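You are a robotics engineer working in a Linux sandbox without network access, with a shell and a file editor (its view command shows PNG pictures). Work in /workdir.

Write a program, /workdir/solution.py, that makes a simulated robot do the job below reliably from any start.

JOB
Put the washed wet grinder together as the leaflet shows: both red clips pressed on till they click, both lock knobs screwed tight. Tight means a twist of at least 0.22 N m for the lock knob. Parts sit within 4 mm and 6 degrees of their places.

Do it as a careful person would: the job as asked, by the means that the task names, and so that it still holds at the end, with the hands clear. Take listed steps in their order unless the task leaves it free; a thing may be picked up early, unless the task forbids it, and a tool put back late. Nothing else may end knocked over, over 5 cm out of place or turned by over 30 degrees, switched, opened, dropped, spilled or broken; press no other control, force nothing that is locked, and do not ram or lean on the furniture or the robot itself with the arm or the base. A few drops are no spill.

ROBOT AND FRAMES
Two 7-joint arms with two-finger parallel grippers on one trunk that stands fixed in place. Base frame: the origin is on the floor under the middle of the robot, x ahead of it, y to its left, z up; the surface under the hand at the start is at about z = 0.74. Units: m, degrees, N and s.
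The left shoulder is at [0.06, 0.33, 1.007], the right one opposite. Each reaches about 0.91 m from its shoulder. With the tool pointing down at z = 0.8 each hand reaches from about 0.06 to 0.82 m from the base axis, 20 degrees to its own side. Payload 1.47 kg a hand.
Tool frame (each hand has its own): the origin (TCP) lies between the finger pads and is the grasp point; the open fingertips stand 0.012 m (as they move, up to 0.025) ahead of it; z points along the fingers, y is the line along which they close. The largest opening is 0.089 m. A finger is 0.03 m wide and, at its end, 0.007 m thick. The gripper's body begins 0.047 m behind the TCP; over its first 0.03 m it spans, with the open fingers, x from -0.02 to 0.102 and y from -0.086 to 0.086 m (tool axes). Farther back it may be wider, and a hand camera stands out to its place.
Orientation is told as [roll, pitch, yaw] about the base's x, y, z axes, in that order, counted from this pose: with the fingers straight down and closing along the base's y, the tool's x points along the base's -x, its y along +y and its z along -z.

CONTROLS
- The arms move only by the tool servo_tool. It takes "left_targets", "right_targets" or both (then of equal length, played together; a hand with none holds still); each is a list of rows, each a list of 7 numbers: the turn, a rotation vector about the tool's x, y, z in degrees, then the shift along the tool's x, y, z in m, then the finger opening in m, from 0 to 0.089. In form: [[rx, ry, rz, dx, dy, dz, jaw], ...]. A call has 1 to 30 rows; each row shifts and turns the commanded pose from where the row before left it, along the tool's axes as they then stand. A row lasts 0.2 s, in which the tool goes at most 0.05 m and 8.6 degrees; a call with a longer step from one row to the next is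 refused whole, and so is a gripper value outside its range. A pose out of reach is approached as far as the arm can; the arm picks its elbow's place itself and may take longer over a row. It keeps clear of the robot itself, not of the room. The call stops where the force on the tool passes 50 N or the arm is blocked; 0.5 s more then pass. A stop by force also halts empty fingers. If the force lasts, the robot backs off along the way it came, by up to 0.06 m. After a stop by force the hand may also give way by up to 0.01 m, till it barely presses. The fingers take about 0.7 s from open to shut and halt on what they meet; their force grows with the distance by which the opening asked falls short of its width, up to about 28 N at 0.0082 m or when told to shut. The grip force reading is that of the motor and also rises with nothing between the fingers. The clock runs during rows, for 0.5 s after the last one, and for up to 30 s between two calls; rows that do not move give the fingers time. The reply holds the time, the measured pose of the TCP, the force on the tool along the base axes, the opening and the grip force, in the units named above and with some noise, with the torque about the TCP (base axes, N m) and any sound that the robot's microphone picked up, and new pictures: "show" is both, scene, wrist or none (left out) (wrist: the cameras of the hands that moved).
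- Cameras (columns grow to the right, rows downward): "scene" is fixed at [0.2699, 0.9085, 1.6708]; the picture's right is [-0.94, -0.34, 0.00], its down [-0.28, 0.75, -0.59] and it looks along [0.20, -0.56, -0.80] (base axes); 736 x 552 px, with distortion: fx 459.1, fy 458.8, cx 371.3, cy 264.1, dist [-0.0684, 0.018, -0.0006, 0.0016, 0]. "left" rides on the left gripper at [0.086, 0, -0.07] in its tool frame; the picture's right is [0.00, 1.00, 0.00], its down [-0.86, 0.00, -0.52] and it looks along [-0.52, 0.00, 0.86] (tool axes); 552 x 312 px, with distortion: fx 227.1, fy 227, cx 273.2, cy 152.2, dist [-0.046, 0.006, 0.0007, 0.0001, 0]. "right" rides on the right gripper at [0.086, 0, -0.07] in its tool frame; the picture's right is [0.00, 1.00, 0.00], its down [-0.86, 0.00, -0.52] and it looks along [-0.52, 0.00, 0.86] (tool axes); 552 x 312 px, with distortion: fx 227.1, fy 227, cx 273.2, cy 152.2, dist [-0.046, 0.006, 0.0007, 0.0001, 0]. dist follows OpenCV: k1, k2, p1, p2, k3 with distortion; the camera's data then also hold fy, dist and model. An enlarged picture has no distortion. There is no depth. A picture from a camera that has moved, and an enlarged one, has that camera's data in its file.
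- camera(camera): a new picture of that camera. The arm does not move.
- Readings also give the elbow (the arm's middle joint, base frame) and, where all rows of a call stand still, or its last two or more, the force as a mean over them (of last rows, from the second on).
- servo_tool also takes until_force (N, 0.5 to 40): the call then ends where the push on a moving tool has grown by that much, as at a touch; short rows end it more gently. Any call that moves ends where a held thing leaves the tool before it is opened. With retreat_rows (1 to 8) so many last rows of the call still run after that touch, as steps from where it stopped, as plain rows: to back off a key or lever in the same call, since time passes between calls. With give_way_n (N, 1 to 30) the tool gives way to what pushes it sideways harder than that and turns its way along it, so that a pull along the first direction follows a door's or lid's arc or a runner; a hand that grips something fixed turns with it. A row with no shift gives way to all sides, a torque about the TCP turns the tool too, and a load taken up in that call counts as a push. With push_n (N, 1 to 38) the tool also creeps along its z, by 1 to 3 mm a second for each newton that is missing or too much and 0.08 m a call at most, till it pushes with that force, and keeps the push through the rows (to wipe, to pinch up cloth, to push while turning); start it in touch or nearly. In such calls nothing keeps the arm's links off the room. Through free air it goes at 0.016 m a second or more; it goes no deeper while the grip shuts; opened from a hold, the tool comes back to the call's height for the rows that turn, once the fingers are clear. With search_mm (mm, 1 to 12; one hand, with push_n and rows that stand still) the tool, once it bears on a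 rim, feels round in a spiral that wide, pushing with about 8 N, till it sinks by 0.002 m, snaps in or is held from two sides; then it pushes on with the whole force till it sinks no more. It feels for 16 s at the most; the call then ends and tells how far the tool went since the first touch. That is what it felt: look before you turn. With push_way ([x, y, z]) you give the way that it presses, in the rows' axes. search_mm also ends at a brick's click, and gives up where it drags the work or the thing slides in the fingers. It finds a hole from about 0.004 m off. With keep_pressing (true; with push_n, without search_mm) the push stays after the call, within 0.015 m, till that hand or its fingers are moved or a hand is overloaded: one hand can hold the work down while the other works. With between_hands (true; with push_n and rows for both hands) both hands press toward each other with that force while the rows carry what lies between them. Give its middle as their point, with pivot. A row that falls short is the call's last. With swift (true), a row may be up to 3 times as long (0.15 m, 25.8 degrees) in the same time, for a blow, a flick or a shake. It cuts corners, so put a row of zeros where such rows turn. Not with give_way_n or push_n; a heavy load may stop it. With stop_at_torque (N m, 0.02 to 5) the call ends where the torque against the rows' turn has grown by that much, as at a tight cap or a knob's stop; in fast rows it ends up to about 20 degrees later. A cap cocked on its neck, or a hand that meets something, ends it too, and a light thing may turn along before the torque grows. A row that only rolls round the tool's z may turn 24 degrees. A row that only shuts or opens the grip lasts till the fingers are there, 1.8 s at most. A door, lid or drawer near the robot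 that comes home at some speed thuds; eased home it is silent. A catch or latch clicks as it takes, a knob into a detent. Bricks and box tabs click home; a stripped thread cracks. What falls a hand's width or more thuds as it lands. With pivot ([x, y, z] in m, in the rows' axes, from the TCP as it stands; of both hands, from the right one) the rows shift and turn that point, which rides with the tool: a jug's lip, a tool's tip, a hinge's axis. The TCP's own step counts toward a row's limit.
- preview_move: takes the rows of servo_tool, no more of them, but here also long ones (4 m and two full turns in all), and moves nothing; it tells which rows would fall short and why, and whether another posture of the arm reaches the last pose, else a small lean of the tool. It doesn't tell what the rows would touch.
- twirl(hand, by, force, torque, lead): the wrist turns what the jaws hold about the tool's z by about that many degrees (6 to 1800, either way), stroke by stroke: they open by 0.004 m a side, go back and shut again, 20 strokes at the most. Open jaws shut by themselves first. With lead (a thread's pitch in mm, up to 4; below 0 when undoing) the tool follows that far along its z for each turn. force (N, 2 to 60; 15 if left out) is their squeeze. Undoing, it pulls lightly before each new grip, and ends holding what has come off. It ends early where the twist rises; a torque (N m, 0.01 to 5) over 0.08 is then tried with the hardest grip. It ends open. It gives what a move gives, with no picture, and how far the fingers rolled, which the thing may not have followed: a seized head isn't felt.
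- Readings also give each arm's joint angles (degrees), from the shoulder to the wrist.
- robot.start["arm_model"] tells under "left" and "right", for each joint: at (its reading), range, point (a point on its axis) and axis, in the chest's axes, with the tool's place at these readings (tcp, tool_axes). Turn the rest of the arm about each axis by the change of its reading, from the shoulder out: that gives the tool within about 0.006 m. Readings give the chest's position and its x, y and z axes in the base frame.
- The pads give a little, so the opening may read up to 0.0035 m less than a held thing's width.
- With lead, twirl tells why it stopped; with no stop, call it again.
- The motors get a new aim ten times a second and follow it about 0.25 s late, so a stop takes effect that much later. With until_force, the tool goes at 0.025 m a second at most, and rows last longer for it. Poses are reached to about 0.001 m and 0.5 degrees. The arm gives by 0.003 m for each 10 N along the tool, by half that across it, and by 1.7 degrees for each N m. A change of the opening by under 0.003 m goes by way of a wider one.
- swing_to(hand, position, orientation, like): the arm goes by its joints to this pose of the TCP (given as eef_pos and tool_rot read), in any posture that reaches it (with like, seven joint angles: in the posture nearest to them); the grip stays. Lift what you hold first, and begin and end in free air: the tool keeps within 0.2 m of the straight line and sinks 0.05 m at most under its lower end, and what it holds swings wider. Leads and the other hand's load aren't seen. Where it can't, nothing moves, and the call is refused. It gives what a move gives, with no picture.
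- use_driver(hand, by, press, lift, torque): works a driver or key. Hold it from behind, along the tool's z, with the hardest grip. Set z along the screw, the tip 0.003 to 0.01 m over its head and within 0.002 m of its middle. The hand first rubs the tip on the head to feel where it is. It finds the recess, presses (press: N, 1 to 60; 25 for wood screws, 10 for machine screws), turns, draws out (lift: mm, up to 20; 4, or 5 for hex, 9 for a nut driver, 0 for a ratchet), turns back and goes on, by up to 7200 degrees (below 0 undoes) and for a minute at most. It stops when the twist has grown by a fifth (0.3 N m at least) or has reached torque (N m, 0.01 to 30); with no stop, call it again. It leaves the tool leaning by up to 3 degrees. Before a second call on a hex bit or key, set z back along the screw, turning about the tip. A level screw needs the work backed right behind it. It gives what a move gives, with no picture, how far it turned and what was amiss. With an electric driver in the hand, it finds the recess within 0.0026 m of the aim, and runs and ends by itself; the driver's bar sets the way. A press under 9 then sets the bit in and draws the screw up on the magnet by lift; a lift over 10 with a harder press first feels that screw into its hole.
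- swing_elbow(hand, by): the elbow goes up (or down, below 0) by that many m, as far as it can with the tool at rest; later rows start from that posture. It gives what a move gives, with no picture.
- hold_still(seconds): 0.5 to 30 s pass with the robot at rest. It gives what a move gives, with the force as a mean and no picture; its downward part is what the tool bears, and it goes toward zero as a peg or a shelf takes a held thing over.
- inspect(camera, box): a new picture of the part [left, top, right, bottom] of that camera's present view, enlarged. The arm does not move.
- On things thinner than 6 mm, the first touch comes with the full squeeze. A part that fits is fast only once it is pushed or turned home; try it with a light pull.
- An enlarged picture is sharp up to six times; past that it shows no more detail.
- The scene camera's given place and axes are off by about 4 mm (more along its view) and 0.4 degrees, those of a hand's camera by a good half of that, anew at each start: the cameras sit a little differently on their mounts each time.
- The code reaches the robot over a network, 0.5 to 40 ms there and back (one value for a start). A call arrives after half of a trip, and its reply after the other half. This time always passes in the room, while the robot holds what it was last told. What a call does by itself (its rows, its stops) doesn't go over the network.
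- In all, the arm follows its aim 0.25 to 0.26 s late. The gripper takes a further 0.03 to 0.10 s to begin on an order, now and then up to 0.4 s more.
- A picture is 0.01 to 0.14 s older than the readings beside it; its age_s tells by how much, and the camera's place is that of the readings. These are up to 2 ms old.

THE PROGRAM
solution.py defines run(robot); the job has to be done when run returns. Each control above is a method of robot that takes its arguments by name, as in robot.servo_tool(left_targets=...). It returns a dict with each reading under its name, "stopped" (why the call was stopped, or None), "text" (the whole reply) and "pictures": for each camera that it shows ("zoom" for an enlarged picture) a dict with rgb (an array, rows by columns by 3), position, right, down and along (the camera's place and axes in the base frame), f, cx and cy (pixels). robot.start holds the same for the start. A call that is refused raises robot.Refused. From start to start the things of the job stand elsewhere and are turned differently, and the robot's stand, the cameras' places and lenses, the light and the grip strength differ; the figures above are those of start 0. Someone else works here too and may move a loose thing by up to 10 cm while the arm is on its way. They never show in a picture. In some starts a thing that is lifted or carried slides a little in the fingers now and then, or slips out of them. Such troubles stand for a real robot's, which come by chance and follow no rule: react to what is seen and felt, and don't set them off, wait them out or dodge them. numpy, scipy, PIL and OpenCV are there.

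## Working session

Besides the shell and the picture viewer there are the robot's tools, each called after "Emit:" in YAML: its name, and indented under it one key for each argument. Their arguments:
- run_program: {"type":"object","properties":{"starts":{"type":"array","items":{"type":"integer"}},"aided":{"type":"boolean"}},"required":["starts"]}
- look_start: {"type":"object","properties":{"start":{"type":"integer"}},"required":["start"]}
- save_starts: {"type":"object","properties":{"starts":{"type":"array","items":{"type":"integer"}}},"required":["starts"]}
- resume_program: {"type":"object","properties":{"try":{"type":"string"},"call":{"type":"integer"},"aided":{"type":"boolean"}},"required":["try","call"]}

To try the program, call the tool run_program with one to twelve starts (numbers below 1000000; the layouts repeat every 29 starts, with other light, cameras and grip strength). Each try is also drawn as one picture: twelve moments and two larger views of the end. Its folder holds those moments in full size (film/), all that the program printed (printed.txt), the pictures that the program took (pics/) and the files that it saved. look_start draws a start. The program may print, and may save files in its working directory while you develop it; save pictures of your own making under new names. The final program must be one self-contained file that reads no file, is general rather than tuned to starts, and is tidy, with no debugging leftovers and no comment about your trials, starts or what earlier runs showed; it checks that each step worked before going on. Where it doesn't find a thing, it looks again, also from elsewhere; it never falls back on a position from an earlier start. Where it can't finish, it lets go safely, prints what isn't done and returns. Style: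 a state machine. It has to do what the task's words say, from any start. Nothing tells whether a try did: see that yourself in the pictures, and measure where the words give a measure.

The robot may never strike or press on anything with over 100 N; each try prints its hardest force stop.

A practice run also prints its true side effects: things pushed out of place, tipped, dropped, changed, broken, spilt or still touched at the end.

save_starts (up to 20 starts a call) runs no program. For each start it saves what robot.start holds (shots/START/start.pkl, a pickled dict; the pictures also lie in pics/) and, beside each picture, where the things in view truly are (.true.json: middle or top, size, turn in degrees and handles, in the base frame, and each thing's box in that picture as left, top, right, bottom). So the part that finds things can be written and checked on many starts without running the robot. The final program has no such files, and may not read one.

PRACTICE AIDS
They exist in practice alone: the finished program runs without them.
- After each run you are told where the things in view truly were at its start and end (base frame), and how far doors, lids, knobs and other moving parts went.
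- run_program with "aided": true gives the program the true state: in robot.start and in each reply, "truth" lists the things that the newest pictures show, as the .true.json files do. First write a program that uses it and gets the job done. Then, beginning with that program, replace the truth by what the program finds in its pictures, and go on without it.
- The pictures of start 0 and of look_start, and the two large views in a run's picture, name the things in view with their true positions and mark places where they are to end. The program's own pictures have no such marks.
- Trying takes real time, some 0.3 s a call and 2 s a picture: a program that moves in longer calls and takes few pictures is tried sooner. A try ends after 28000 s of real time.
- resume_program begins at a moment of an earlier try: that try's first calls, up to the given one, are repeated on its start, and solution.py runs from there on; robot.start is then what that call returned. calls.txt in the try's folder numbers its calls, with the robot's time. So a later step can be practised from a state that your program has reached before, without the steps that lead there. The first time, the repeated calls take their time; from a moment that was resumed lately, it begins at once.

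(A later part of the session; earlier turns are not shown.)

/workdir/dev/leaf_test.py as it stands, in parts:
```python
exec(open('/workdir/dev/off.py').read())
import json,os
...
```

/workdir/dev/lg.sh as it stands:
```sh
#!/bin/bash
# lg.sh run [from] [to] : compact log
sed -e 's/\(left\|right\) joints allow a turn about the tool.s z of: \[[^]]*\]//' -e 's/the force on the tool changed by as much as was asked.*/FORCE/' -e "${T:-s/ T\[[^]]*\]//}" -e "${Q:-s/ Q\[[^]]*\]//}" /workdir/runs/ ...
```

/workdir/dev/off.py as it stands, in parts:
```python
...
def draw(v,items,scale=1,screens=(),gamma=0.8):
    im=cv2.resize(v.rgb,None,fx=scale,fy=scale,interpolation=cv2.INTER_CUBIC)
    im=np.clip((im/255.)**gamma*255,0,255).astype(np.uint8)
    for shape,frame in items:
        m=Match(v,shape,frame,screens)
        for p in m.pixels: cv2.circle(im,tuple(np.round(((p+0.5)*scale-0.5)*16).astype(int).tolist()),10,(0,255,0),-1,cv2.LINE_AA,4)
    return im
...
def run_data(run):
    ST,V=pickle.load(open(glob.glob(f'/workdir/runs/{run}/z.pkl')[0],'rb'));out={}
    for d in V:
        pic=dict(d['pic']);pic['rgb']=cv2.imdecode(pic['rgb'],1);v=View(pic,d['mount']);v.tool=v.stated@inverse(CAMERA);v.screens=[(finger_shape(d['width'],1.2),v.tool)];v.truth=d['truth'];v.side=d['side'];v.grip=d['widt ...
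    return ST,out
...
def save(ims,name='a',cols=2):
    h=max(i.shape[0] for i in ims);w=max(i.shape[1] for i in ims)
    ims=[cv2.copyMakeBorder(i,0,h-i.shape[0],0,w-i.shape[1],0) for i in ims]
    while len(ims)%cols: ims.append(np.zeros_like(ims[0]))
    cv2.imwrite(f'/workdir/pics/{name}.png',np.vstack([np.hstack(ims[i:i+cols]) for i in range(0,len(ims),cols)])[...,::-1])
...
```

View /workdir/runs/030_start18/film.png

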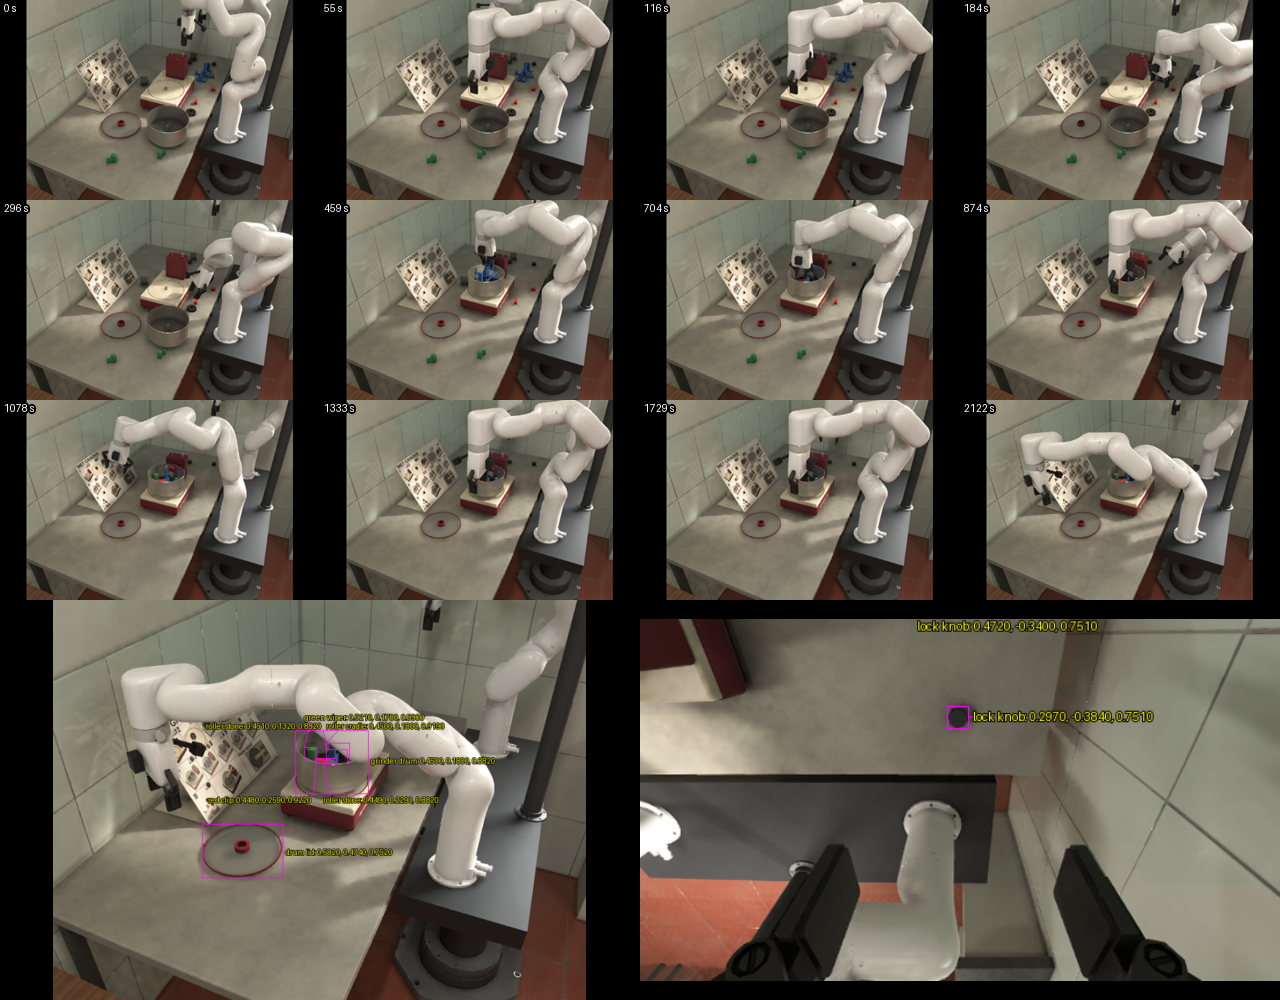

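```bash
cd /workdir; grep -n "PLAN.*wiper" runs/030_start18/log.txt; n=$(grep -n "PLAN.*wiper" runs/030_start18/log.txt | tail -1 | cut -d: -f1); T="s/xxx//" W=260 dev/lg.sh 030_start18 $n $((n+95))
```

```text
753: PLAN 0s green wiper left cost 1.7 pitch 0  from [486.4 697.9 -0.0] h-15.6 l0.0 to [509.1 181.1 128.3] h-88.0 l0.2
797: PLAN 0s green wiper left cost 1.8 pitch 0  from [308.6 596.7 0.0] h175.9 l0.0 to [389.1 177.6 127.7] h92.1 l0.1
 PLAN 0s green wiper left cost 1.8 pitch 0  from [308.6 596.7 0.0] h175.9 l0.0 to [389.1 177.6 127.7] h92.1 l0.1
== approach #135 n625 real 1180 cpu 76
  626 t789 servo l n1  p[506.9 180.8 233.2] F[-1.0 0.0 -0.4] T[3.0 1.0 1.0] w25.3 g0 
  627 t792 servo l n13  p[308.4 598.8 140.6] F[-0.3 -0.3 -0.2] T[-2.0 1.0 1.0] w25.3 g0 
  628 t793 servo l n1  p[308.5 598.8 140.7] F[-0.3 -0.3 0.4] T[-1.0 2.0 4.0] w35.0 g0 
 sight_closely 0.1s green wiper 0.76 q0.76 m0.9 s1.00 [308.3 596.7 -0.0] h176.1 l0.0 
  630 t796 servo l n12 {'until_force': 7} p[307.5 598.5 80.6] F[-0.4 0.2 -0.4] T[1.0 -2.0 3.0] w35.0 g0 
  631 t797 servo l n1  p[307.6 598.8 80.9] F[0.3 0.1 0.8] T[0.0 0.0 -4.0] w35.0 g0 
 sight_closely 0.1s green wiper 0.76 q0.76 m0.9 s1.00 [308.4 596.5 -0.0] h176.1 l0.0 
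== take #136 n632 real 1191 cpu 76
  633 t800 servo l n10 {'until_force': 7} p[309.3 600.3 44.0] F[0.2 -0.6 -1.0] T[0.0 3.0 3.0] w35.0 g0 
  634 t800 servo l n1  p[309.2 600.1 43.8] F[-0.3 0.2 -0.1] T[-2.0 2.0 1.0] w17.9 g28 
  635 t801 servo l n1  p[309.3 600.1 43.8] F[1.3 0.0 -0.1] T[-2.0 1.0 1.0] w17.9 g28 
 measure_grip 0.0s [308.9 596.5 -0.0] h176.9 l0.0 
== lift #137 n636 real 1198 cpu 76
  637 t803 servo l n4  p[309.9 599.7 69.1] F[-0.8 0.8 -0.9] T[0.0 1.0 0.0] w17.9 g28 
== carry #138 n637 real 1199 cpu 76
  638 t807 servo l n18  p[390.0 176.3 266.1] F[-0.1 -0.4 0.5] T[-1.0 -2.0 0.0] w17.9 g28 
  639 t808 servo l n1  p[390.0 176.5 266.1] F[0.4 -0.1 -0.6] T[-1.0 2.0 0.0] w17.9 g27 
 measure_slide 0.0s [0.69 0.71 0.71] slide [-0.0 -0.0 0.0][-0.0 -0.0 0.0] at [386.3 176.4 221.6] h92.1 l0.3 
  641 t808 servo l n1  p[390.1 176.6 265.5] F[-0.3 -0.1 0.9] T[0.0 6.0 -2.0] w17.9 g28 
  644 t811 servo l n10 {'until_force': 7} p[395.8 178.0 219.0] F[-0.2 0.4 -0.2] T[-2.0 -3.0 -1.0] w17.9 g28 
== align #139 n644 real 1215 cpu 77
  645 t812 servo l n1  p[395.9 178.0 219.4] F[-0.4 0.7 0.0] T[2.0 0.0 -1.0] w17.9 g28 
 measure_slide 0.0s [0.52 0.69 0.69] slide [0.1 2.2 1.8][3.8 -0.0 -0.4] at [389.8 177.8 177.3] h91.6 l3.7 
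  647 t812 servo l n1  p[395.8 178.1 219.3] F[0.1 -1.1 0.0] T[1.0 -1.0 -1.0] w17.9 g28 
 measure_support 0.3s [0.62 0.74 0.7  0.62] [448.9 179.7 120.6] h92.1 l0.1 
== insert #140 n649 real 1220 cpu 77
  650 t814 servo l n2 {'until_force': 7} p[393.3 177.5 212.4] F[0.0 0.0 -0.5] T[0.0 -2.0 0.0] w17.9 g28 
  651 t815 servo l n2 {'until_force': 7} p[392.5 176.0 206.0] F[0.6 0.4 -1.2] T[2.0 2.0 1.0] w17.9 g28 
  652 t815 servo l n1 {'until_force': 7} p[391.9 177.5 201.3] F[0.1 -0.3 0.3] T[-1.0 0.0 0.0] w17.9 g28 
  653 t817 servo l n22 {'until_force': 6} p[391.9 177.0 194.0] F[-1.1 -0.3 0.9] T[4.0 3.0 -1.0] w17.9 g28 stopped in row 6 (left hand): FORCE
  654 t818 servo l n1  p[391.9 177.0 194.0] F[0.3 -0.2 1.3] T[3.0 1.0 1.0] w17.9 g28 
 shortfall 23.5
== settle #141 n654 real 1229 cpu 77
== ease #142 n654 real 1229 cpu 77
  655 t819 servo l n1  p[391.9 177.0 194.0] F[1.8 -0.4 1.3] T[-3.0 5.0 -1.0] w17.9 g28 
 measure_slide 0.2s [0.24 0.1  0.04] slide [-0.0 -0.0 0.0][-0.0 0.0 -0.0] at [388.7 177.1 151.6] h92.3 l0.5 
  657 t822 servo l n10 {'push_n': 8, 'push_way': [-0.06627390040000014, 0.005224452398914524, 0.9977877906764054], 'give_way_n': 2} p[391.6 176.9 193.1] F[-1.8 -0.3 7.3] T[0.0 11.0 2.0] w17.9 g28 
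  658 t822 servo l n1  p[391.7 176.9 193.1] F[-1.3 0.6 8.5] T[1.0 8.0 0.0] w17.9 g28 
 measure_slide 0.2s [0.22 0.46 0.46 0.44 0.44] slide [0.0 5.4 -10.0][9.7 -0.0 0.0] at [383.5 176.7 140.7] h92.3 l9.6 
  660 t829 servo l n10 {'push_n': 8, 'push_way': [-0.06627390040000014, 0.003482977107405962, 0.9977953893440479], 'search_mm': 4} p[389.8 179.4 167.9] F[0.6 -0.2 3.1] T[1.0 2.0 5.0] w17.9 g28 the left tool went since the first touch: [-0.0024, 0.0024, -0.0252
  661 t830 servo l n1  p[389.7 179.3 167.9] F[0.4 0.7 3.4] T[3.0 2.0 -4.0] w17.9 g27 
 measure_slide 0.2s [0.] slide [-0.0 0.0 0.0][0.0 -0.0 -0.0] at [383.2 178.7 114.9] h92.1 l7.4 
 shortfall -13.6
== settle #143 n662 real 1265 cpu 78
== release #144 n662 real 1265 cpu 78
  663 t831 servo l n1  p[389.6 178.9 166.4] F[0.0 0.1 0.3] T[0.0 2.0 -3.0] w25.1 g0 
  664 t833 servo l n7 {'until_force': 10} p[389.7 179.2 198.8] F[-0.6 -0.1 -0.7] T[4.0 1.0 1.0] w25.1 g0 
  665 t835 servo l n4  p[390.7 179.5 230.2] F[0.1 0.4 -0.2] T[0.0 -2.0 -2.0] w25.1 g0 
 left at [383.2 178.7 114.9] h92.1 l7.4 off [1.5 5.7 -13.2][7.4 -0.0 -0.1]
== verify #145 n665 real 1271 cpu 78
  666 t835 servo l n1  p[390.7 179.4 230.0] F[-0.3 0.4 0.6] T[4.0 -1.0 -1.0] w25.1 g0 
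 measure_fitted 0.1s [0.47] [385.6 178.9 116.5] h92.7 l7.4 
!! SETBACK the green wiper doesn't sit right
== recover #146 n667 real 1272 cpu 78
  668 t837 servo l n3  p[390.5 179.6 230.5] F[0.2 -0.8 0.4] T[-4.0 3.0 3.0] w25.1 g0 
  669 t837 servo l n1  p[390.5 179.6 230.5] F[-0.3 0.1 0.0] T[-3.0 -1.0 -2.0] w25.1 g0 
  670 t839 servo l n7 {'until_force': 10} p[390.2 179.0 264.1] F[0.8 -0.7 1.4] T[-2.0 0.0 -3.0] w25.1 g0 
  671 t841 servo l n4  p[390.2 180.3 294.2] F[0.0 -0.9 0.1] T[0.0 1.0 0.0] w25.1 g0 
== search #147 n671 real 1276 cpu 78
  672 t843 servo l n10  p[424.4 283.0 254.8] F[-0.1 0.0 -0.5] T[3.0 0.0 1.0] w25.1 g0 
  673 t844 servo l n1  p[424.4 282.7 255.2] F[0.5 0.0 -0.3] T[1.0 4.0 2.0] w25.1 g0 
  674 t846 servo l n1  p[424.4 282.7 255.2] F[-0.4 0.2 -0.1] T[2.0 -4.0 0.0] w88.6 g0 
  676 t846 servo l n1  p[424.3 282.4 255.2] F[0.4 1.5 0.0] T[2.0 -3.0 -1.0] w88.6 g0 
 measure_fitted 0.1s [0.24] False 
 scan 1.6s ['green wiper']
  678 t849 servo l n4  p[335.4 294.4 256.2] F[0.5 0.1 -0.2] T[-3.0 2.0 2.0] w88.6 g0 
  679 t850 servo l n1  p[335.8 294.4 256.5] F[-0.8 -1.2 0.3] T[-1.0 -1.0 -4.0] w88.6 g0 
  680 t851 servo l n1  p[335.8 294.4 256.4] F[-0.1 0.8 -0.6] T[-3.0 -6.0 -2.0] w88.6 g0 
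 scan 2.7s ['green wiper']
  682 t855 servo l n6  p[531.9 307.4 256.0] F[0.3 0.1 -0.3] T[0.0 -1.0 -1.0] w88.6 g0 
  683 t856 servo l n1  p[531.2 307.7 255.8] F[-0.1 -0.2 0.4] T[0.0 -1.0 1.0] w88.6 g0 
  684 t857 servo l n1  p[531.2 307.6 255.8] F[-1.0 0.3 0.3] T[0.0 3.0 1.0] w88.6 g0 
 scan 2.4s ['green wiper']
  686 t862 servo l n11  p[328.7 548.4 359.7] F[0.1 -0.5 -0.3] T[0.0 -1.0 1.0] w88.6 g0 
  687 t866 servo r n19  p[192.2 17.6 256.3] F[-1.4 0.0 -0.4] T[-1.0 -3.0 -2.0] w63.9 g0 
  688 t867 servo r n1  p[192.6 17.3 256.5] F[-0.4 0.1 -0.5] T[2.0 -1.0 3.0] w63.9 g0 
  689 t868 servo r n1  p[192.6 17.3 256.5] F[0.2 -0.2 0.5] T[5.0 -1.0 -2.0] w88.7 g0 
 scan 1.1s ['green wiper']
  691 t871 servo r n7  p[293.0 -5.0 197.1] F[-0.6 -0.4 0.1] T[1.0 4.0 -2.0] w88.7 g0 
  692 t872 swing r n0 {'by': 0.15} p[293.0 -4.7 197.2] F[-0.8 0.0 -1.2] T[2.0 0.0 2.0] w88.7 g0 right hand out of reach, approached as far as the arm can: row 1
  693 t874 servo r n3  p[288.4 -52.1 179.9] F[0.5 -0.3 0.8] T[2.0 3.0 -3.0] w88.7 g0 
  694 t875 swing r n0 {'by': 0.15} p[288.4 -52.1 179.9] F[-0.1 0.0 -0.4] T[-3.0 -3.0 0.0] w88.7 g0 right hand out of reach, approached as far as the arm can: row 1
  695 t876 servo r n1  p[288.3 -52.0 179.9] F[-0.2 -0.1 0.4] T[3.0 0.0 0.0] w88.7 g0 
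  696 t877 servo r n1  p[288.3 -52.0 179.9] F[-1.0 0.6 1.2] T[0.0 1.0 -3.0] w88.7 g0 
 scan 2.0s ['green wiper']
  698 t882 servo r n15  p[349.9 -325.6 360.3] F[0.4 -1.0 0.8] T[-1.0 0.0 0.0] w88.7 g0 
  699 t883 swing r n0 {'by': 0.15} p[349.9 -325.4 359.5] F[-0.5 -0.1 -0.1] T[-2.0 0.0 -1.0] w88.7 g0 right hand out of reach, approached as far as the arm can: row 1
  700 t885 servo r n5  p[329.5 -379.5 400.7] F[0.5 -0.4 0.3] T[1.0 2.0 0.0] w88.7 g0 
  701 t886 swing r n0 {'by': 0.15} p[329.6 -379.1 400.5] F[0.2 0.5 0.1] T[2.0 -1.0 -1.0] w88.7 g0 right hand out of reach, approached as far as the arm can: row 1
  702 t890 servo l n16  p[227.2 548.0 253.9] F[-0.1 0.0 0.1] T[-3.0 -2.0 2.0] w88.6 g0 
  703 t890 servo l n1  p[227.2 548.1 254.2] F[0.3 -0.8 0.2] T[3.0 -1.0 2.0] w88.6 g0 
  704 t891 servo l n1  p[227.2 548.1 254.1] F[-0.4 -0.2 0.4] T[2.0 -2.0 2.0] w88.6 g0 
 scan 1.2s ['green wiper']
  706 t894 servo l n7  p[470.6 558.7 254.7] F[0.0 -0.1 0.4] T[1.0 3.0 0.0] w88.6 g0 
```

```bash
cd /workdir; cat src/b_parts.py
```

```text
# ---------------------------------------------------------------- the parts (mm, origin under the middle)

TABLE = 0.74
STUD_X, STUD_Y, STUD_TOP, TOWER_TOP = 172.0, 33.0, 248.0, 222.0
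DRUM_FOOT = 53.0, 15.0
STONE_AXIS = shift(z=28 * MM) @ turn("y", 90)
WIPER_BLADE = shift(-1 * MM, 6 * MM) @ turn("z", -34)


def at(x, y, z):
    return shift(x * MM, y * MM, z * MM)


def disc(radius, x=0.0, y=0.0):
    """A coarse outline round a circle, for clearance tests."""
    return circle(radius / math.cos(math.pi / 16), x, y, 16)


def square(half, x=0.0, y=0.0):
    return rectangle(x - half, x + half, y - half, y + half)


def rounded_block(x0, x1, half_width, z0, z1, radius):
    layers = [(rectangle(x0, x1, -half_width, half_width, radius + 0.5), z0)]
    for angle in np.radians([0, 30, 60, 90]):
        inset = radius * (1 - math.cos(angle))
        outline = rectangle(x0 + inset, x1 - inset, inset - half_width, half_width - inset, radius + 0.5 - inset)
        layers.append((outline, z1 - radius * (1 - math.sin(angle))))
    return layers


def base_shapes():
    look = Shape(7).loft(rounded_block(-117, 209, 109, 66, 84, 4.8))
    look.loft(rounded_block(135.5, 207.5, 59.8, 84, TOWER_TOP, 7.5))
    look.mark(circle(102.2, count=96), 84.6, -1).mark(circle(104.95, count=96), 84.6, 1)
    look.spacing = 1.5 * MM
    look.loft([(square(7.05), 84), (square(7.05), 95.7), (square(5.5), 98)])
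    bulk = Shape(8).box(-119, 213, -112, 112, 0, 84).box(135, 208, -60, 60, 84, TOWER_TOP).box(-7, 7, -7, 7, 84, 98)
    for y in (-STUD_Y, STUD_Y):
        stud, tip = circle(4, STUD_X, y, 16), circle(3, STUD_X, y, 16)
        look.loft([(stud, TOWER_TOP), (stud, STUD_TOP - 1.5), (tip, STUD_TOP)])
        bulk.prism(square(4, STUD_X, y), TOWER_TOP, STUD_TOP)
    return look, bulk


def leaflet_shapes():
    look = Shape(10).box(-210, 210, 0, 0.5, 0, 297, frame=shift(z=5 * MM) @ turn("x", -29.5))
    return look, Shape(10).loft([(rectangle(-216, 216, -8, 200), 0), (rectangle(-216, 216, 130, 165), 272)])


def coupler_shapes():
    look = Shape(2).loft([(circle(28), 0), (circle(28), 11.7), (circle(25), 16)])
    return look.mark(square(7.4), 16, 1).mark(square(7.4), 0, facing=-1), Shape(6).prism(disc(28), 0, 16)


def drum_shapes():
    look, bulk = Shape(7), Shape(10)
    look.mark(circle(99, count=96), 110, 1).mark(circle(102, count=96), 110, -1)
    look.spacing = 2 * MM
    look.loft([(circle(6, count=16), 27), (circle(6, count=16), 63), (circle(2.9, count=16), 69)])
    for angle in range(0, 360, 15):
        bulk.box(99.3, 102, -13.5, 13.5, DRUM_FOOT[1], 110, frame=turn("z", angle))
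    bulk.loft([(disc(DRUM_FOOT[0]), 0), (disc(100), DRUM_FOOT[1]), (disc(100), 27)])
    return look, bulk.prism(square(6), 27, 69)


def tipped(frame, angle):
    """The pose of the drum when it is rolled toward its +x, first over the edge of its foot, then of its wall."""
    radius, height = DRUM_FOOT
    knee = math.degrees(math.atan2(height, 102 - radius))
    for edge, share in ((at(radius, 0, 0), min(angle, knee)), (at(102, 0, height), max(0, angle - knee))):
        frame = frame @ edge @ turn("y", share) @ inverse(edge)
    return frame


def bush_shapes():
    return Shape(1.5).prism(circle(11), 0, 12).mark(circle(6.55), 12, 1), Shape(6).prism(disc(11), 0, 12)


def cradle_shapes():
    look, bulk = Shape(3), Shape(8)
    for side in (-1, 1):
        look.box(-85, 85, side * 27, side * 32.4, 0, 7.4).box(side * 73.5, side * 85, -27, 27, 0, 7.4)
        look.box(-7.9, 7.9, side * 12.8, side * 68, 0, 7.4)
        peg = square(3.45, 0, side * 60)
        look.loft([(peg, 7.4), (peg, 31.8), (square(2.3, 0, side * 60), 34.3)])
        look.box(side * 82, side * 85, -4.5, 4.5, 7.4, 61.3).box(side * 73.5, side * 82, -4.5, 4.5, 7.4, 16)
        look.box(side * 9, side * 24.5, -4.6, 4.6, 5.5, 16)
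        for x0, x1, z0, z1 in ((73.5, 85, 7.4, 61.3), (7, 24.5, 5.5, 39.8)):
            for y in (-1, 1):
                cheek, mouth = (rectangle(side * x0, side * x1, y * inner, y * 10.45) for inner in (4.6, 7))
                look.loft([(cheek, z0), (cheek, z1 - 4.4), (mouth, z1)])
        bulk.box(side * 73.5, side * 85, -10.5, 10.5, 0, 61.5).prism(square(4, 0, side * 60), 0, 34.5)
    look.prism(circle(13.5, count=24), 5.5, 39.8).prism(circle(10, count=24), 39.8, 101.5)
    look.spacing = 1.5 * MM
    tang = rectangle(-9, 9, -4, 4)
    look.loft([(tang, 101.5), (tang, 115), (rectangle(-7.2, 7.2, -2.1, 2.1), 118)])
    bulk.box(-85, 85, -32.5, 32.5, 0, 7.5).box(-8, 8, -68, 68, 0, 7.5).box(-24.5, 24.5, -13.5, 13.5, 0, 40)
    return look, bulk.prism(disc(10), 40, 118)


def stone_shapes():
    look = Shape(2).loft([(circle(26.4), -23), (circle(28), -21.4), (circle(28), 21.4), (circle(26.4), 23)], STONE_AXIS)
    for z0, z1 in ((-32, -23), (23, 32)):
        look.prism(circle(4, count=12), z0, z1, frame=STONE_AXIS)
    return look, Shape(8).prism(disc(28), -23, 23, frame=STONE_AXIS).prism(square(4), -32, 32, frame=STONE_AXIS)


def clip_shapes():
    look = Shape(1.2).box(-8.35, 8.35, -13.4, 13.4, 0, 17.5).mark(rectangle(-5.95, 5.95, -10.9, 10.9), 0, facing=-1)
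    return look, Shape(6).box(-8.5, 8.5, -13.5, 13.5, 0, 18)


def wiper_shapes():
    look, bulk = (Shape(spacing).box(-8.8, 8.8, -7.9, 7.9, 0, 44).box(-1.7, 1.7, 0, 29.3, 0, 34, frame=WIPER_BLADE)
                  for spacing in (1.5, 6))
    return look.mark(square(3.9), 0, facing=-1), bulk


def lid_shapes():
    look = Shape(7).mark(circle(104, count=96), 9.8).prism(circle(19.5), 9.8, 24).mark(circle(12), 24, 1)
    return look, Shape(10).prism(disc(104), 0, 10).prism(disc(20), 10, 24)


def arm_shapes():
    look = Shape(4).prism(rectangle(-21.6, 160, -19.9, 19.9, 8), 0, 13).prism(rectangle(148.2, 197.8, -53.6, 53.6, 10), 0, 13)
    look.spacing = 1.5 * MM
    look.mark(rectangle(-9.85, 9.85, -4.9, 4.9), 13, 1)
    for y in (-STUD_Y, STUD_Y):
        look.mark(circle(4.7, STUD_X, y, 20), 13, 1)
    return look, Shape(8).box(-22, 150, -20, 20, 0, 13).box(148, 198, -54, 54, 0, 13)


def knob_shapes():
    look = Shape(2).loft([(circle(15.7), 7), (circle(15.7), 21), (circle(15), 22)]).prism(circle(10), 0, 7)
    return look.mark(circle(4, count=16), 0, facing=-1), Shape(6).prism(disc(16.5), 0, 22)


def pedestal_shapes():
    shape = Shape(20).prism(disc(70), 0, 330)
    return shape, shape


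class Kind:
    """A sort of part: `look` is its shape for the cameras, `bulk` for clearance; it repeats every `period` degrees.

    `tint` is its colour against the worktop: log ratios of brightness, red to green and blue to green.
    `falls` are the ways (tilt, roll) in which it may come to lie if it is dropped."""

    def __init__(self, name, shapes, count, period, tint, falls=()):
        self.name, self.count, self.period, self.tint = name, count, period, np.array(tint)
        self.look, self.bulk = shapes
        corners = np.concatenate(self.bulk.corners)
        self.low, self.high = corners.min(0), corners.max(0)
        self.middle = (self.low + self.high) / 2
        self.radius = float(np.linalg.norm((corners - self.middle)[:, :2], axis=1).max())
        self.box = np.array(list(itertools.product(*zip(self.low, self.high))))
        self.hull = np.concatenate(self.look.corners) if falls else corners
        self.rests = [np.eye(4)] + [self.resting(tilt, roll) for tilt, roll in falls]

    def resting(self, tilt, roll):
        """Its pose on a surface when it is rolled about its own z, then tilted about y."""
        frame = turn("y", tilt) @ turn("z", roll)
        return raised(frame, -apply(frame, self.hull)[:, 2].min())


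BASE = Kind("grinder base", base_shapes(), 1, 360, (0.5, 0.0, 0.0))
LEAFLET = Kind("leaflet", leaflet_shapes(), 1, 360, (0.2, 0.0, 0.0))
COUPLER = Kind("black coupler", coupler_shapes(), 1, 90, (-0.65, 0.0, 0.04), [(90, 0), (180, 0)])
DRUM = Kind("grinder drum", drum_shapes(), 1, 0, (-0.65, 0.0, 0.0))
BUSH = Kind("white bush", bush_shapes(), 1, 0, (0.25, 0.0, 0.0), [(90, 0)])
CRADLE = Kind("roller cradle", cradle_shapes(), 1, 180, (-0.45, -0.38, 0.45))
STONE = Kind("roller stone", stone_shapes(), 2, 180, (-0.4, 0.0, 0.02), [(68.1, 0)])
CLIP = Kind("red clip", clip_shapes(), 2, 180, (-0.4, 0.92, 0.0), [(90, 0), (90, 90), (180, 0)])
WIPER = Kind("green wiper", wiper_shapes(), 2, 360, (-0.55, -0.45, -0.27),
             [(90, 90), (90, 180), (90, -135.7), (90, 12.1), (180, 0)])
LID = Kind("drum lid", lid_shapes(), 1, 0, (-0.2, 0.0, 0.0))
ARM = Kind("lock arm", arm_shapes(), 1, 360, (0.45, 0.0, -0.03))
KNOB = Kind("lock knob", knob_shapes(), 2, 0, (-0.78, 0.0, 0.02), [(90, 0), (50.8, 0), (180, 0)])
PEDESTAL = Kind("arm pedestal", pedestal_shapes(), 2, 0, (0.5, 0.0, 0.0))
LARGE = (BASE, DRUM, LID, ARM)
SMALL = (CRADLE, WIPER, CLIP, COUPLER, KNOB, STONE, BUSH)
SHELVES = ((BASE, at(45, 0, 84)), (BASE, at(STUD_X, 0, TOWER_TOP)), (DRUM, at(0, 0, 27)), (LID, at(0, 0, 10)),
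           (ARM, at(88, 0, 13)))
SEEN, CLEAR, SURE = 0.3, 0.37, 0.5


class Thing:
    """A thing in the room: `score` tells how surely it was seen; a fitted part has a `seat` on its `support`.

    It is `upset` if it may have been disturbed since it was last looked at from all sides."""

    def __init__(self, kind, frame, score=1.0):
        self.kind, self.frame, self.score, self.upset = kind, frame, score, False
        self.sighting = self.support = self.seat = self.in_hand = None

    @property
    def middle(self):
        return apply(self.frame, self.kind.middle)

    @property
    def foot(self):
        """The point under its middle, level with its lowest corner."""
        return np.r_[self.middle[:2], apply(self.frame, self.kind.hull)[:, 2].min()]

    @property
    def top(self):
        return float(apply(self.frame, self.kind.box)[:, 2].max())

    def gap(self, points, cap):
        """The least distance from any of the points to this thing, if under `cap`."""
        local = apply(inverse(self.frame), points)
        local = local[((local > self.kind.low - cap) & (local < self.kind.high + cap)).all(1)]
        if not len(local):
            return cap
        return min(cap, *(float((local @ normals.T - offsets).max(1).min()) for normals, offsets in self.kind.bulk.solids))


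# ---------------------------------------------------------------- the hand (tool frame)

def tip_reach(opening):
    """How far the fingertips stand ahead of the TCP; the linkage swings them forward as it shuts."""
    return math.sqrt(0.055 ** 2 - (0.0355 - (0.089 - opening) / 2) ** 2) - 0.030


def finger_shape(opening, grow=0.0):
    half, tip = opening / 2 / MM, tip_reach(opening) / MM
    knuckle_y = half + np.interp(opening, [0.02, 0.06, 0.089], [52, 47, 41.5])
    knuckle_z = tip - np.interp(opening, [0, 0.02, 0.06, 0.089], [61, 68, 77, 80])
    shape = Shape(5)
    for side in (-1, 1):
        shape.box(-15 - grow, 15 + grow, side * (half - grow), side * (half + 7 + grow), tip - 38, tip + grow)
        shape.box(-8 - grow, 8 + grow, side * (half + 7), side * (half + 14 + grow), tip - 40, tip - 9 + grow)
        shape.loft([(rectangle(-13, 13, side * (half + 3), side * knuckle_y), knuckle_z - 6),
                    (rectangle(-13, 13, side * (half + 3), side * knuckle_y), knuckle_z + 4),
                    (rectangle(-14, 14, side * (half + 3), side * (half + 19)), tip - 39)])
    return shape


def palm_points():
    shape = Shape(7)
    for z0, z1 in ((-75, -47), (-103, -75), (-131, -103), (-160, -131)):
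        shape.loft([(rectangle(np.interp(z, [-160, -47], [-38, -20]), np.interp(z, [-160, -47], [38, 29]), -52, 52), z)
                    for z in (z0, z1)])
    shape.box(-57, -32, -13, 13, -120, -82)
    camera = shift(92 * MM, 0, -83 * MM) @ turn("y", -31)
    shape.box(-13, 13, -13, 13, -13, 13, frame=camera).box(-72, -13, -5, 5, -5, 5, frame=camera)
    return shape.point


PALM = palm_points()


@functools.lru_cache(maxsize=None)
def hand_points(millimetres):
    """Points on the fingertips, and on the rest of the hand, at that opening."""
    points = finger_shape(millimetres * MM).point
    low = points[:, 2] > tip_reach(millimetres * MM) - 0.0385
    return points[low], np.r_[points[~low], PALM]
```

```bash
cd /workdir; export OMP_NUM_THREADS=1 OPENBLAS_NUM_THREADS=1; cat > /tmp/v.py <<'E'
exec(open('/workdir/dev/off.py').read())
ST,V=run_data('030_start18')
ims=[]
for n in (636,640,646,656,659,662,667,675):
    v=V[n];im=draw(v,[],1);im=cv2.resize(im,None,fx=480/max(im.shape[:2]),fy=480/max(im.shape[:2]));cv2.putText(im,str(n),(5,20),0,0.7,(255,255,0),2);ims.append(im)
save(ims,cols=4)
E
python /tmp/v.py; grep -n "  660 " runs/030_start18/log.txt; cat src/c_vision.py
```

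```text
838:  660 t829 servo l n10 {'push_n': 8, 'push_way': [-0.06627390040000014, 0.003482977107405962, 0.9977953893440479], 'search_mm': 4} p[389.8 179.4 167.9] F[0.6 -0.2 3.1] T[1.0 2.0 5.0] w17.9 g28 Q[9.8 -20.9 15.9 148.8 4.0 46.1 24.2] the left tool went since the first touch: [-0.0024, 0.0024, -0.0252] | stopped in row 10 (left hand): it sank and bears again, or is held from two sides; the commanded pose is now the measured one


# ---------------------------------------------------------------- pictures

NEAREST = 0.16
UPRIGHT = (np.eye(4),)


class View:
    """A picture with its camera; the mount's correction is shared by all views of that camera."""

    def __init__(self, picture, mount):
        self.rgb = picture["rgb"]
        self.height, self.width = self.rgb.shape[:2]
        self.focal = float(picture["f"]), float(picture.get("fy", picture["f"]))
        self.centre = float(picture["cx"]), float(picture["cy"])
        self.lens = [float(value) for value in picture.get("dist", [0.0] * 5)]
        axes = np.c_[picture["right"], picture["down"], picture["along"]]
        self.stated = pose(picture["position"], Rotation.from_matrix(axes).as_matrix())
        self.mount = mount
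        self.screens = []
        self.smoothed, self.fields = {}, {}

    @property
    def frame(self):
        return self.stated @ self.mount

    @property
    def eye(self):
        return self.frame[:3, 3]

    def pixel_size(self, point):
        return max(apply(inverse(self.frame), point)[2], 0.02) / self.focal[0]

    def pixels(self, x, y, z):
        z = np.maximum(z, 1e-3)
        x, y = x / z, y / z
        if any(self.lens):
            k1, k2, p1, p2, k3 = self.lens
            r2 = np.minimum(x * x + y * y, 4.0)
            gain = 1 + r2 * (k1 + r2 * (k2 + r2 * k3)) + 2 * (p1 * y + p2 * x)
            x, y = x * gain + p2 * r2, y * gain + p1 * r2
        return x * self.focal[0] + self.centre[0], y * self.focal[1] + self.centre[1]

    def project(self, points):
        return np.stack(self.pixels(*np.moveaxis(apply(inverse(self.frame), points), -1, 0)), -1).clip(-9e3, 9e3)

    def ahead(self, points):
        return points[(points - self.eye) @ self.frame[:3, 2] > 0.01]

    def inside(self, pixels, border=2.0):
        return ((pixels >= border) & (pixels <= [self.width - 1 - border, self.height - 1 - border])).all(-1)

    def screened(self, points, screens=()):
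        """Which points are hidden by the fingers or by other things."""
        hidden = np.zeros(len(points), bool)
        for shape, frame in itertools.chain(self.screens, screens):
            back = inverse(frame)
            hidden |= shape.hides(apply(back, points), apply(back, self.eye))
        return hidden

    def silhouette(self, placed, level=TABLE):
        """The pixels that (shape, frame) pairs cover with those solids that stand higher than the level."""
        mask = np.zeros((self.height, self.width), np.uint8)
        for shape, frame in placed:
            for corners in shape.corners:
                points = self.ahead(apply(frame, corners))
                if len(points) > 2 and points[:, 2].max() > level + 3 * MM:
                    hull = cv2.convexHull(np.round(8 * self.project(points)).astype(np.int32))
                    cv2.fillConvexPoly(mask, hull, 1, shift=3)
        return mask

    def image(self, blur):
        if blur not in self.smoothed:
            self.smoothed[blur] = cv2.GaussianBlur(self.rgb.astype(np.float32), (0, 0), blur)
        return self.smoothed[blur]

    def edge_field(self, scale):
        """The edges' directions (as doubled angles), spread over about `scale` pixels."""
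        scale = 2 ** max(0, round(math.log2(scale)))
        if scale not in self.fields:
            image = np.log(self.image(0.5 * scale) + 20)
            across, down = (cv2.Sobel(image, cv2.CV_32F, *order) * scale / 8 for order in ((1, 0), (0, 1)))
            field = np.dstack([(across ** 2 - down ** 2).mean(2), (2 * across * down).mean(2)])
            field /= np.linalg.norm(field, axis=2, keepdims=True) + 0.035 ** 2
            self.fields[scale] = cv2.GaussianBlur(field, (0, 0), 0.6 * scale)
        return self.fields[scale]

    def edge_offsets(self, pixels, normals, contrast, reach):
        """Offset along each normal to the likeliest edge within about `reach` pixels, and its strength."""
        scale = 2 ** max(0, round(math.log2(reach / 3)))
        step = 0.5 * scale
        offsets = np.arange(-math.ceil(2.5 * reach / step) - 2, math.ceil(2.5 * reach / step) + 3) * step
        along = np.c_[-normals[:, 1], normals[:, 0]] * scale
        line = pixels[:, None] + offsets[None, :, None] * normals[:, None]
        profile = sum(lookup(self.image(0.7 * scale), line + k * along[:, None]) for k in (-1.5, 0, 1.5)) / 3
        change = profile[:, 2:] - profile[:, :-2]
        slope = np.linalg.norm(change, axis=2) * (change.sum(2) * contrast[:, None] >= 0)
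        level = cv2.blur(profile.mean(2), (7, 1))[:, 2:-2]
        left, middle, right = slope[:, :-2], slope[:, 1:-1], slope[:, 2:]
        strength = middle / (1.0 + 0.02 * level)
        merit = ((middle >= left) & (middle > right)) * strength / (strength + 3) * np.exp(
            -0.5 * (offsets[2:-2] / reach) ** 2)
        best = np.arange(len(pixels)), merit.argmax(1)
        bend = np.minimum(left[best] - 2 * middle[best] + right[best], -1e-6)
        fine = np.clip(0.5 * (left[best] - right[best]) / bend, -0.5, 0.5)
        return offsets[2:-2][best[1]] + fine * step, strength[best] * (merit[best] > 0)


def lookup(image, pixels, border=cv2.BORDER_REPLICATE):
    return cv2.remap(image, pixels.astype(np.float32), None, cv2.INTER_LINEAR, borderMode=border)


class Match:
    """The visible edges of a placed shape in one view."""

    def __init__(self, view, shape, frame, screens=(), whole=False):
        self.view, self.shape = view, shape
        self.index = index = shape.seen_edges(apply(inverse(frame), view.eye))
        if not whole:
            points = apply(frame, shape.point[index])
            keep = view.inside(view.project(points), 4)
            self.index = index[keep][~view.screened(points[keep], screens)]
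        self.share = len(self.index) / max(len(index), 1)
        self.move(frame)

    def move(self, frame):
        self.points = apply(frame, self.shape.point[self.index])
        self.pixels = self.view.project(self.points)
        ahead = self.points + 0.2 * MM * self.shape.tangent[self.index] @ frame[:3, :3].T
        along = unit(self.view.project(ahead) - self.pixels)
        self.normals = np.c_[-along[:, 1], along[:, 0]]
        self.grain = self.view.pixel_size(self.points.mean(0) if len(self.index) else frame[:3, 3])

    def equations(self, reach):
        """For each sample: the offset to the picture's edge, its weight, and how it follows a shift of the point."""
        reach = max(1.2, reach / self.grain)
        offset, strength = self.view.edge_offsets(self.pixels, self.normals, self.shape.contrast[self.index], reach)
        weight = np.clip((strength - 0.6) / 2.0, 0, 1) / (1 + (offset / (0.7 * reach)) ** 2) ** 2
        gradient = np.stack([((self.view.project(self.points + step) - self.pixels) * self.normals).sum(1)
                             for step in np.eye(3) * 1e-5], 1) / 1e-5
        return offset, weight / (0.7 ** 2 + (0.35 * MM / self.grain) ** 2), gradient

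    def likeness(self, field, columns, rows):
        """How well the picture's edges run like the shape's, for each row of places of the samples."""
        x, y = self.normals.T
        seen = cv2.remap(field, columns.astype(np.float32, copy=False), rows.astype(np.float32, copy=False),
                         cv2.INTER_LINEAR)
        return seen.reshape(len(seen), -1) @ np.float32([x * x - y * y, 2 * x * y]).T.ravel() / len(x)

    def quality(self, blur=0.5 * MM):
        if len(self.index) < 8:
            return 0.0
        return float(self.likeness(self.view.edge_field(blur / self.grain), *self.pixels.T[:, None])[0])


def agreement(kind, frame, views, screens):
    """How well the views bear out that a part stands at this pose, from 0 to 1."""
    matches = [Match(view, kind.look, frame, screens) for view in views]
    return float(np.median([match.quality() for match in matches if len(match.index) >= 8] or [0.0]))


def evidence(kind, frame, views, screens, blur=0.5 * MM):
    """Like agreement, but a pose that accounts for more edges counts for more."""
    matches = [Match(view, kind.look, frame, screens) for view in views]
    return sum(len(match.index) * (match.quality(blur) - 0.25) for match in matches)


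def spread(x, y, z, about_x, about_y, about_z):
    """How unsure a pose is: mm along and degrees about three axes."""
    return np.r_[np.array([x, y, z]) * MM, np.radians([about_x, about_y, about_z])] + 1e-7


def fit(shape, start, views, unsure, reach, screens=(), about=None, mount_unsure=None):
    """Move a shape from `start` till its edges lie on the pictures'; `unsure` is told in the frame `about`.

    With `mount_unsure`, the camera's mount is corrected along the way."""
    about = pose(start[:3, 3]) if about is None else about
    prior = 1 / np.r_[unsure, spread(0, 0, 0, 0, 0, 0) if mount_unsure is None else mount_unsure] ** 2
    mount, mount_start = views[0].mount, views[0].mount.copy()
    state, frame = np.zeros(12), start
    for count, width in enumerate(np.r_[np.geomspace(reach, 0.35 * MM, 8), 0.35 * MM]):
        if count % 3 == 0:
            matches = [match for view in views if len((match := Match(view, shape, frame, screens)).index) > 3]
        normal, pull = np.diag(prior), -prior * state
        for match in matches:
            match.move(frame)
            offset, weight, gradient = match.equations(width)
            rows = np.hstack([sign * np.c_[gradient @ at[:3, :3], cross(match.points - at[:3, 3], gradient) @ at[:3, :3]]
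                              for sign, at in ((1, about @ shift(*state[:3])), (-1, match.view.frame))])
            normal, pull = normal + rows.T @ (rows * weight[:, None]), pull + rows.T @ (weight * offset)
        state += np.linalg.solve(normal, pull)
        frame = about @ pose(state[:3], rotation(state[3:6])) @ inverse(about) @ start
        if mount_unsure is not None:
            mount[:] = mount_start @ pose(state[6:9], rotation(state[9:]))
    return frame


def grid(half, step):
    """Level offsets within a square."""
    line = np.arange(-math.ceil(half / step), math.ceil(half / step) + 1) * step
    return np.stack(np.meshgrid(line, line, [0.0], indexing="ij"), -1)[:, :, 0]


def sweep_edges(masks, shape, frames, offsets, step, whole=True):
    """For each frame, the offset at which the shape's edges agree best with the pictures: (score, frame), best first.

    `masks` holds the views, each with the pixels to leave out."""
    scores = np.zeros((len(frames), len(offsets)))
    for view, covered in masks.items():
        field = view.edge_field(step / view.pixel_size(frames[0][:3, 3])) * (1 - covered)[..., None]
        shifts = np.ascontiguousarray((offsets @ view.frame[:3, :3]).T[..., None], np.float32)
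        for frame, row in zip(frames, scores):
            match = Match(view, shape, frame, whole=whole)
            match.index = match.index[np.linspace(0, len(match.index) - 1, 40).astype(int)]
            match.move(frame)
            local = np.ascontiguousarray(apply(inverse(view.frame), match.points).T[:, None], np.float32)
            row += match.likeness(field, *view.pixels(*(local + shifts))) / len(masks)
    found = [(float(row.max()), shift(*offsets[row.argmax()]) @ frame) for frame, row in zip(frames, scores)]
    return sorted(found, key=lambda item: -item[0])


def fit_coarsely(shape, frame, views, unsure):
    """Shift the shape and the camera's mount so that they account for where each view shows the shape."""
    rows, seen = [], []
    for view in views:
        found = sweep_edges({view: view.silhouette(view.screens)}, shape, [frame], grid(0.021, 1.5 * MM).reshape(-1, 3),
                            1.5 * MM, whole=False)[0][1]
        ray = view.frame[:3, 2]
        rows.append((np.eye(3) - np.outer(ray, UP) / ray[2])[:2] @ np.c_[np.eye(3)[:, :2], -view.frame[:3, :2]])
        seen.append(found[:2, 3] - frame[:2, 3])
    rows, seen = np.concatenate(rows), np.concatenate(seen)
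    weight = np.ones(len(seen))
    for _ in range(8):
        prior = np.diag((MM / np.r_[unsure[:2], 4 * MM, 4 * MM]) ** 2)
        state = np.linalg.solve(rows.T @ (rows * weight[:, None]) + prior, rows.T @ (weight * seen))
        weight = 1 / (1 + ((rows @ state - seen) / (1.5 * MM)) ** 2)
    views[0].mount[:] = views[0].mount @ shift(*state[2:])
    return shift(*state[:2]) @ frame


def tints(colours):
    logs = np.log(np.asarray(colours, np.float32) + 8)
    return np.stack([logs.mean(-1), logs[..., 0] - logs[..., 1], logs[..., 2] - logs[..., 1]], -1)


def tint_at(kind, foot, screens):
    """A part's colour against what it rests on at that point."""
    under = [shape for shape, frame in screens if shape.holds(apply(inverse(frame), [foot - 4 * MM * UP]))[0]]
    return kind.tint - next((other.tint for other in LARGE if other.bulk in under), 0.0)


def tint_misfit(view, kind, frame, screens):
    """How far the colour within the part's outline is from its own, in units of the usual scatter."""
    foot = Thing(kind, frame).foot
    covered = view.silhouette(screens + view.screens, foot[2])
    outline = view.silhouette([(kind.bulk if kind in (DRUM, LID) else kind.look, frame)])
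    width = max(1, round(2 * MM / view.pixel_size(frame[:3, 3])))
    inner, near, far = (change(outline, np.ones((2 * steps * width + 1,) * 2, np.uint8))
                        for change, steps in ((cv2.erode, 1), (cv2.dilate, 2), (cv2.dilate, 9)))
    inner, around = inner > covered, (far > near) > covered
    if inner.sum() < 3 or around.sum() < 3:
        return 9.0
    seen = tints(np.percentile(view.rgb[inner], 75 if kind is BUSH else 50, 0)) - tints(np.median(view.rgb[around], 0))
    colourful = np.linalg.norm(kind.tint[1:])
    return float(np.linalg.norm((seen - tint_at(kind, foot, screens)) / [0.25, *[0.06 + 0.25 * colourful] * 2]))


def blobs(view, kind, tint, centre, half, covered):
    """Places near the centre, at its height, where a patch of the part's size stands out by that tint."""
    places = centre + grid(half, 2.5 * MM)
    pixels = view.project(places)
    free = lookup(1 - covered, pixels, cv2.BORDER_CONSTANT).astype(np.float32)
    free *= places[..., 0] > NEAREST
    colours = lookup(view.image(0.7), pixels)
    colours = tints(cv2.dilate(colours, np.ones((3, 3))) if tint[0] > 0 else colours) * free[..., None]
    size = min(kind.radius, 0.05) / (2.5 * MM)
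    weight = cv2.GaussianBlur(free, (0, 0), 0.4 * size)
    colours = cv2.GaussianBlur(colours, (0, 0), 0.4 * size) / (weight[..., None] + 1e-3) * np.float32([1, 3, 3])
    way, full, merits = unit(tint * [1, 3, 3]), np.linalg.norm(tint * [1, 3, 3]), []
    for step in np.round(circle(1.5 * size * (1.5 if kind is CRADLE else 1), count=8)).astype(int):
        contrast = colours - np.roll(colours, step, (0, 1))
        along = contrast @ way
        merit = along - 0.6 * np.linalg.norm(contrast - along[..., None] * way, axis=2)
        merits.append(np.where(np.roll(weight, step, (0, 1)) > 0.3, merit, 0.3 * full))
    merit = np.sort(merits, 0)[1:4].mean(0) * (free > 0.5)
    peaks = (merit == cv2.dilate(merit, np.ones((2 * int(size) + 1,) * 2))) & (merit > 0.12 * full)
    return places[peaks][np.argsort(-merit[peaks])[:kind.count + 4]]


def outlines(view, kind, centre, half, covered, count):
    """Places near the centre where the picture's edges run like those of an upright round part."""
    tile, step = 0.05, 2 * MM
    places = centre + grid(half, 2 * tile).reshape(-1, 3)
    found = [sweep_edges({view: covered}, kind.look, [shift(*place)], grid(tile, step).reshape(-1, 3), step)[0]
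             for place in places[view.inside(view.project(places), -25) & (places[:, 0] > NEAREST - tile)]]
    return [frame[:3, 3] for score, frame in sorted(found, key=lambda item: -item[0])[:count] if score > 0.25]


class Sighting:
    """A guess at a part's pose, fitted to a view and marked by how well the view bears it out."""

    def __init__(self, view, kind, frame, reach, screens):
        self.view, self.kind = view, kind
        pivot = pose(apply(frame, kind.middle))
        self.frame = fit(kind.look, frame, [view], spread(8, 8, 0, 0, 0, 10), reach, screens, pivot)
        self.line = apply(inverse(view.frame) @ self.frame, kind.middle)
        match = Match(view, kind.look, self.frame, screens)
        self.share, self.quality = match.share, match.quality()
        self.misfit = tint_misfit(view, kind, self.frame, screens)
        off_colour = np.clip(0.1 * (self.misfit - 1.5), 0.0, 0.2 if kind in LARGE else 1.0)
        self.score = self.quality - off_colour - 0.5 * max(0.0, 0.8 - self.share)


def turned(kind, place, angles, rest=UPRIGHT[0]):
    """Poses of a part with its middle over the place, which is on the surface that it rests on."""
    middle = apply(rest, kind.middle) * [1, 1, 0]
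    return [shift(*place) @ turn("z", angle) @ shift(*-middle) @ rest for angle in angles]


def reversed_about(frame, point):
    """The pose turned half round the upright through one of its points."""
    pivot = pose(apply(frame, point))
    return pivot @ turn("z", 180) @ inverse(pivot) @ frame


def distinct(found, count):
    """The best of the (score, frame) pairs that are turned well apart."""
    kept = []
    for score, frame in found:
        if score > max(0.12, 0.6 * found[0][0]) and all(angle_between(frame, other) > 25 for other in kept):
            kept.append(frame)
    return kept[:count]


def sight_near(view, kind, place, half, screens, rests=UPRIGHT):
    """The likeliest poses of a part that rests within `half` of the place."""
    covered = view.silhouette(screens + view.screens, place[2])
    step = max(2 * MM, kind.radius / 20, half / 8)
    angles = np.arange(0, kind.period or 1, 1.3 * math.degrees(step / kind.radius))
    frames = [frame for rest in rests
              for frame in turned(kind, place, angles if rest[2, 2] ** 2 > 0.9 else np.arange(0, 360, 10), rest)]
    found = sweep_edges({view: covered}, kind.look, frames, grid(half, step).reshape(-1, 3), step)
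    return best_first([Sighting(view, kind, frame, step, screens) for frame in distinct(found, 2 + len(rests))])


def perches(views, kind, starts, screens):
    """The likeliest pose, near those given, of a part that may be propped up; and the same with each other side up."""
    def refined(frame):
        return fit(kind.look, frame, views, spread(3, 3, 3, 6, 6, 10), step, screens, pose(apply(frame, kind.middle)))

    step = max(3 * MM, kind.radius / 25)
    offsets = np.array(list(itertools.product(np.arange(-9, 10) * step, repeat=3)))
    tilts = np.radians(np.r_[[[0, 0]], circle(12, count=6), circle(24, count=12)])
    frames = [pose(apply(start, kind.middle), rotation([*tilt, 0]) @ (turn("z", angle) @ start)[:3, :3]) @ shift(*-kind.middle)
              for start, tilt, angle in itertools.product(starts, tilts, (-15, 0, 15) if kind.period else [0])]
    found = sweep_edges({view: view.silhouette(view.screens) for view in views}, kind.look, frames, offsets, step)
    best = max((refined(frame) for _, frame in found[:5]), key=lambda frame: evidence(kind, frame, views, screens))
    return [refined(best @ shift(*kind.middle) @ turn("y", tilt) @ turn("z", twist) @ shift(*-kind.middle))
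            for tilt in range(0, 360 if len(kind.rests) > 1 else 1, 90) for twist in range(0, 90 if kind is COUPLER else 1, 30)]


def sightings(view, kind, centre, half, screens, rests=UPRIGHT):
    """The likeliest poses of parts of a kind that rest within `half` of the centre, at the centre's height."""
    covered = view.silhouette(screens + view.screens, centre[2])
    if kind in SMALL:
        height = UP * min(kind.middle[2], 0.02)
        places = list(blobs(view, kind, tint_at(kind, centre, screens), centre + height, half, covered) - height)
        if not kind.period:
            places += [place for place in outlines(view, kind, centre, half, covered, kind.count + 2)
                       if all(np.linalg.norm(place - other) > 0.006 for other in places)]
        near = max(0.008 if len(rests) == 1 else 0.016, 0.4 * kind.radius)
        return best_first([sighting for place in places
                           for sighting in sight_near(view, kind, place, near, screens, rests)[:1]])
    step = 10 * MM
    offsets = grid(half, step).reshape(-1, 3)
    offsets = offsets[view.inside(view.project(centre + offsets), -20) & (centre[0] + offsets[:, 0] > NEAREST)]
    if not len(offsets):
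        return []
    angles = np.arange(-130, -50, 4) if kind is LEAFLET else np.arange(0, kind.period or 1, 15 if kind is BASE else 8)
    found = []
    for frame in distinct(sweep_edges({view: covered}, kind.look, turned(kind, centre, angles), offsets, step), 2):
        frames = [frame @ turn("z", angle) for angle in (np.arange(-12, 13, 2) if kind.period else [0])]
        frame = sweep_edges({view: covered}, kind.look, frames, grid(0.02, 4 * MM).reshape(-1, 3), 4 * MM)[0][1]
        found.append(Sighting(view, kind, frame, 4 * MM, screens))
    return best_first(found)


def best_first(found):
    return sorted(found, key=lambda sighting: -sighting.score)
```

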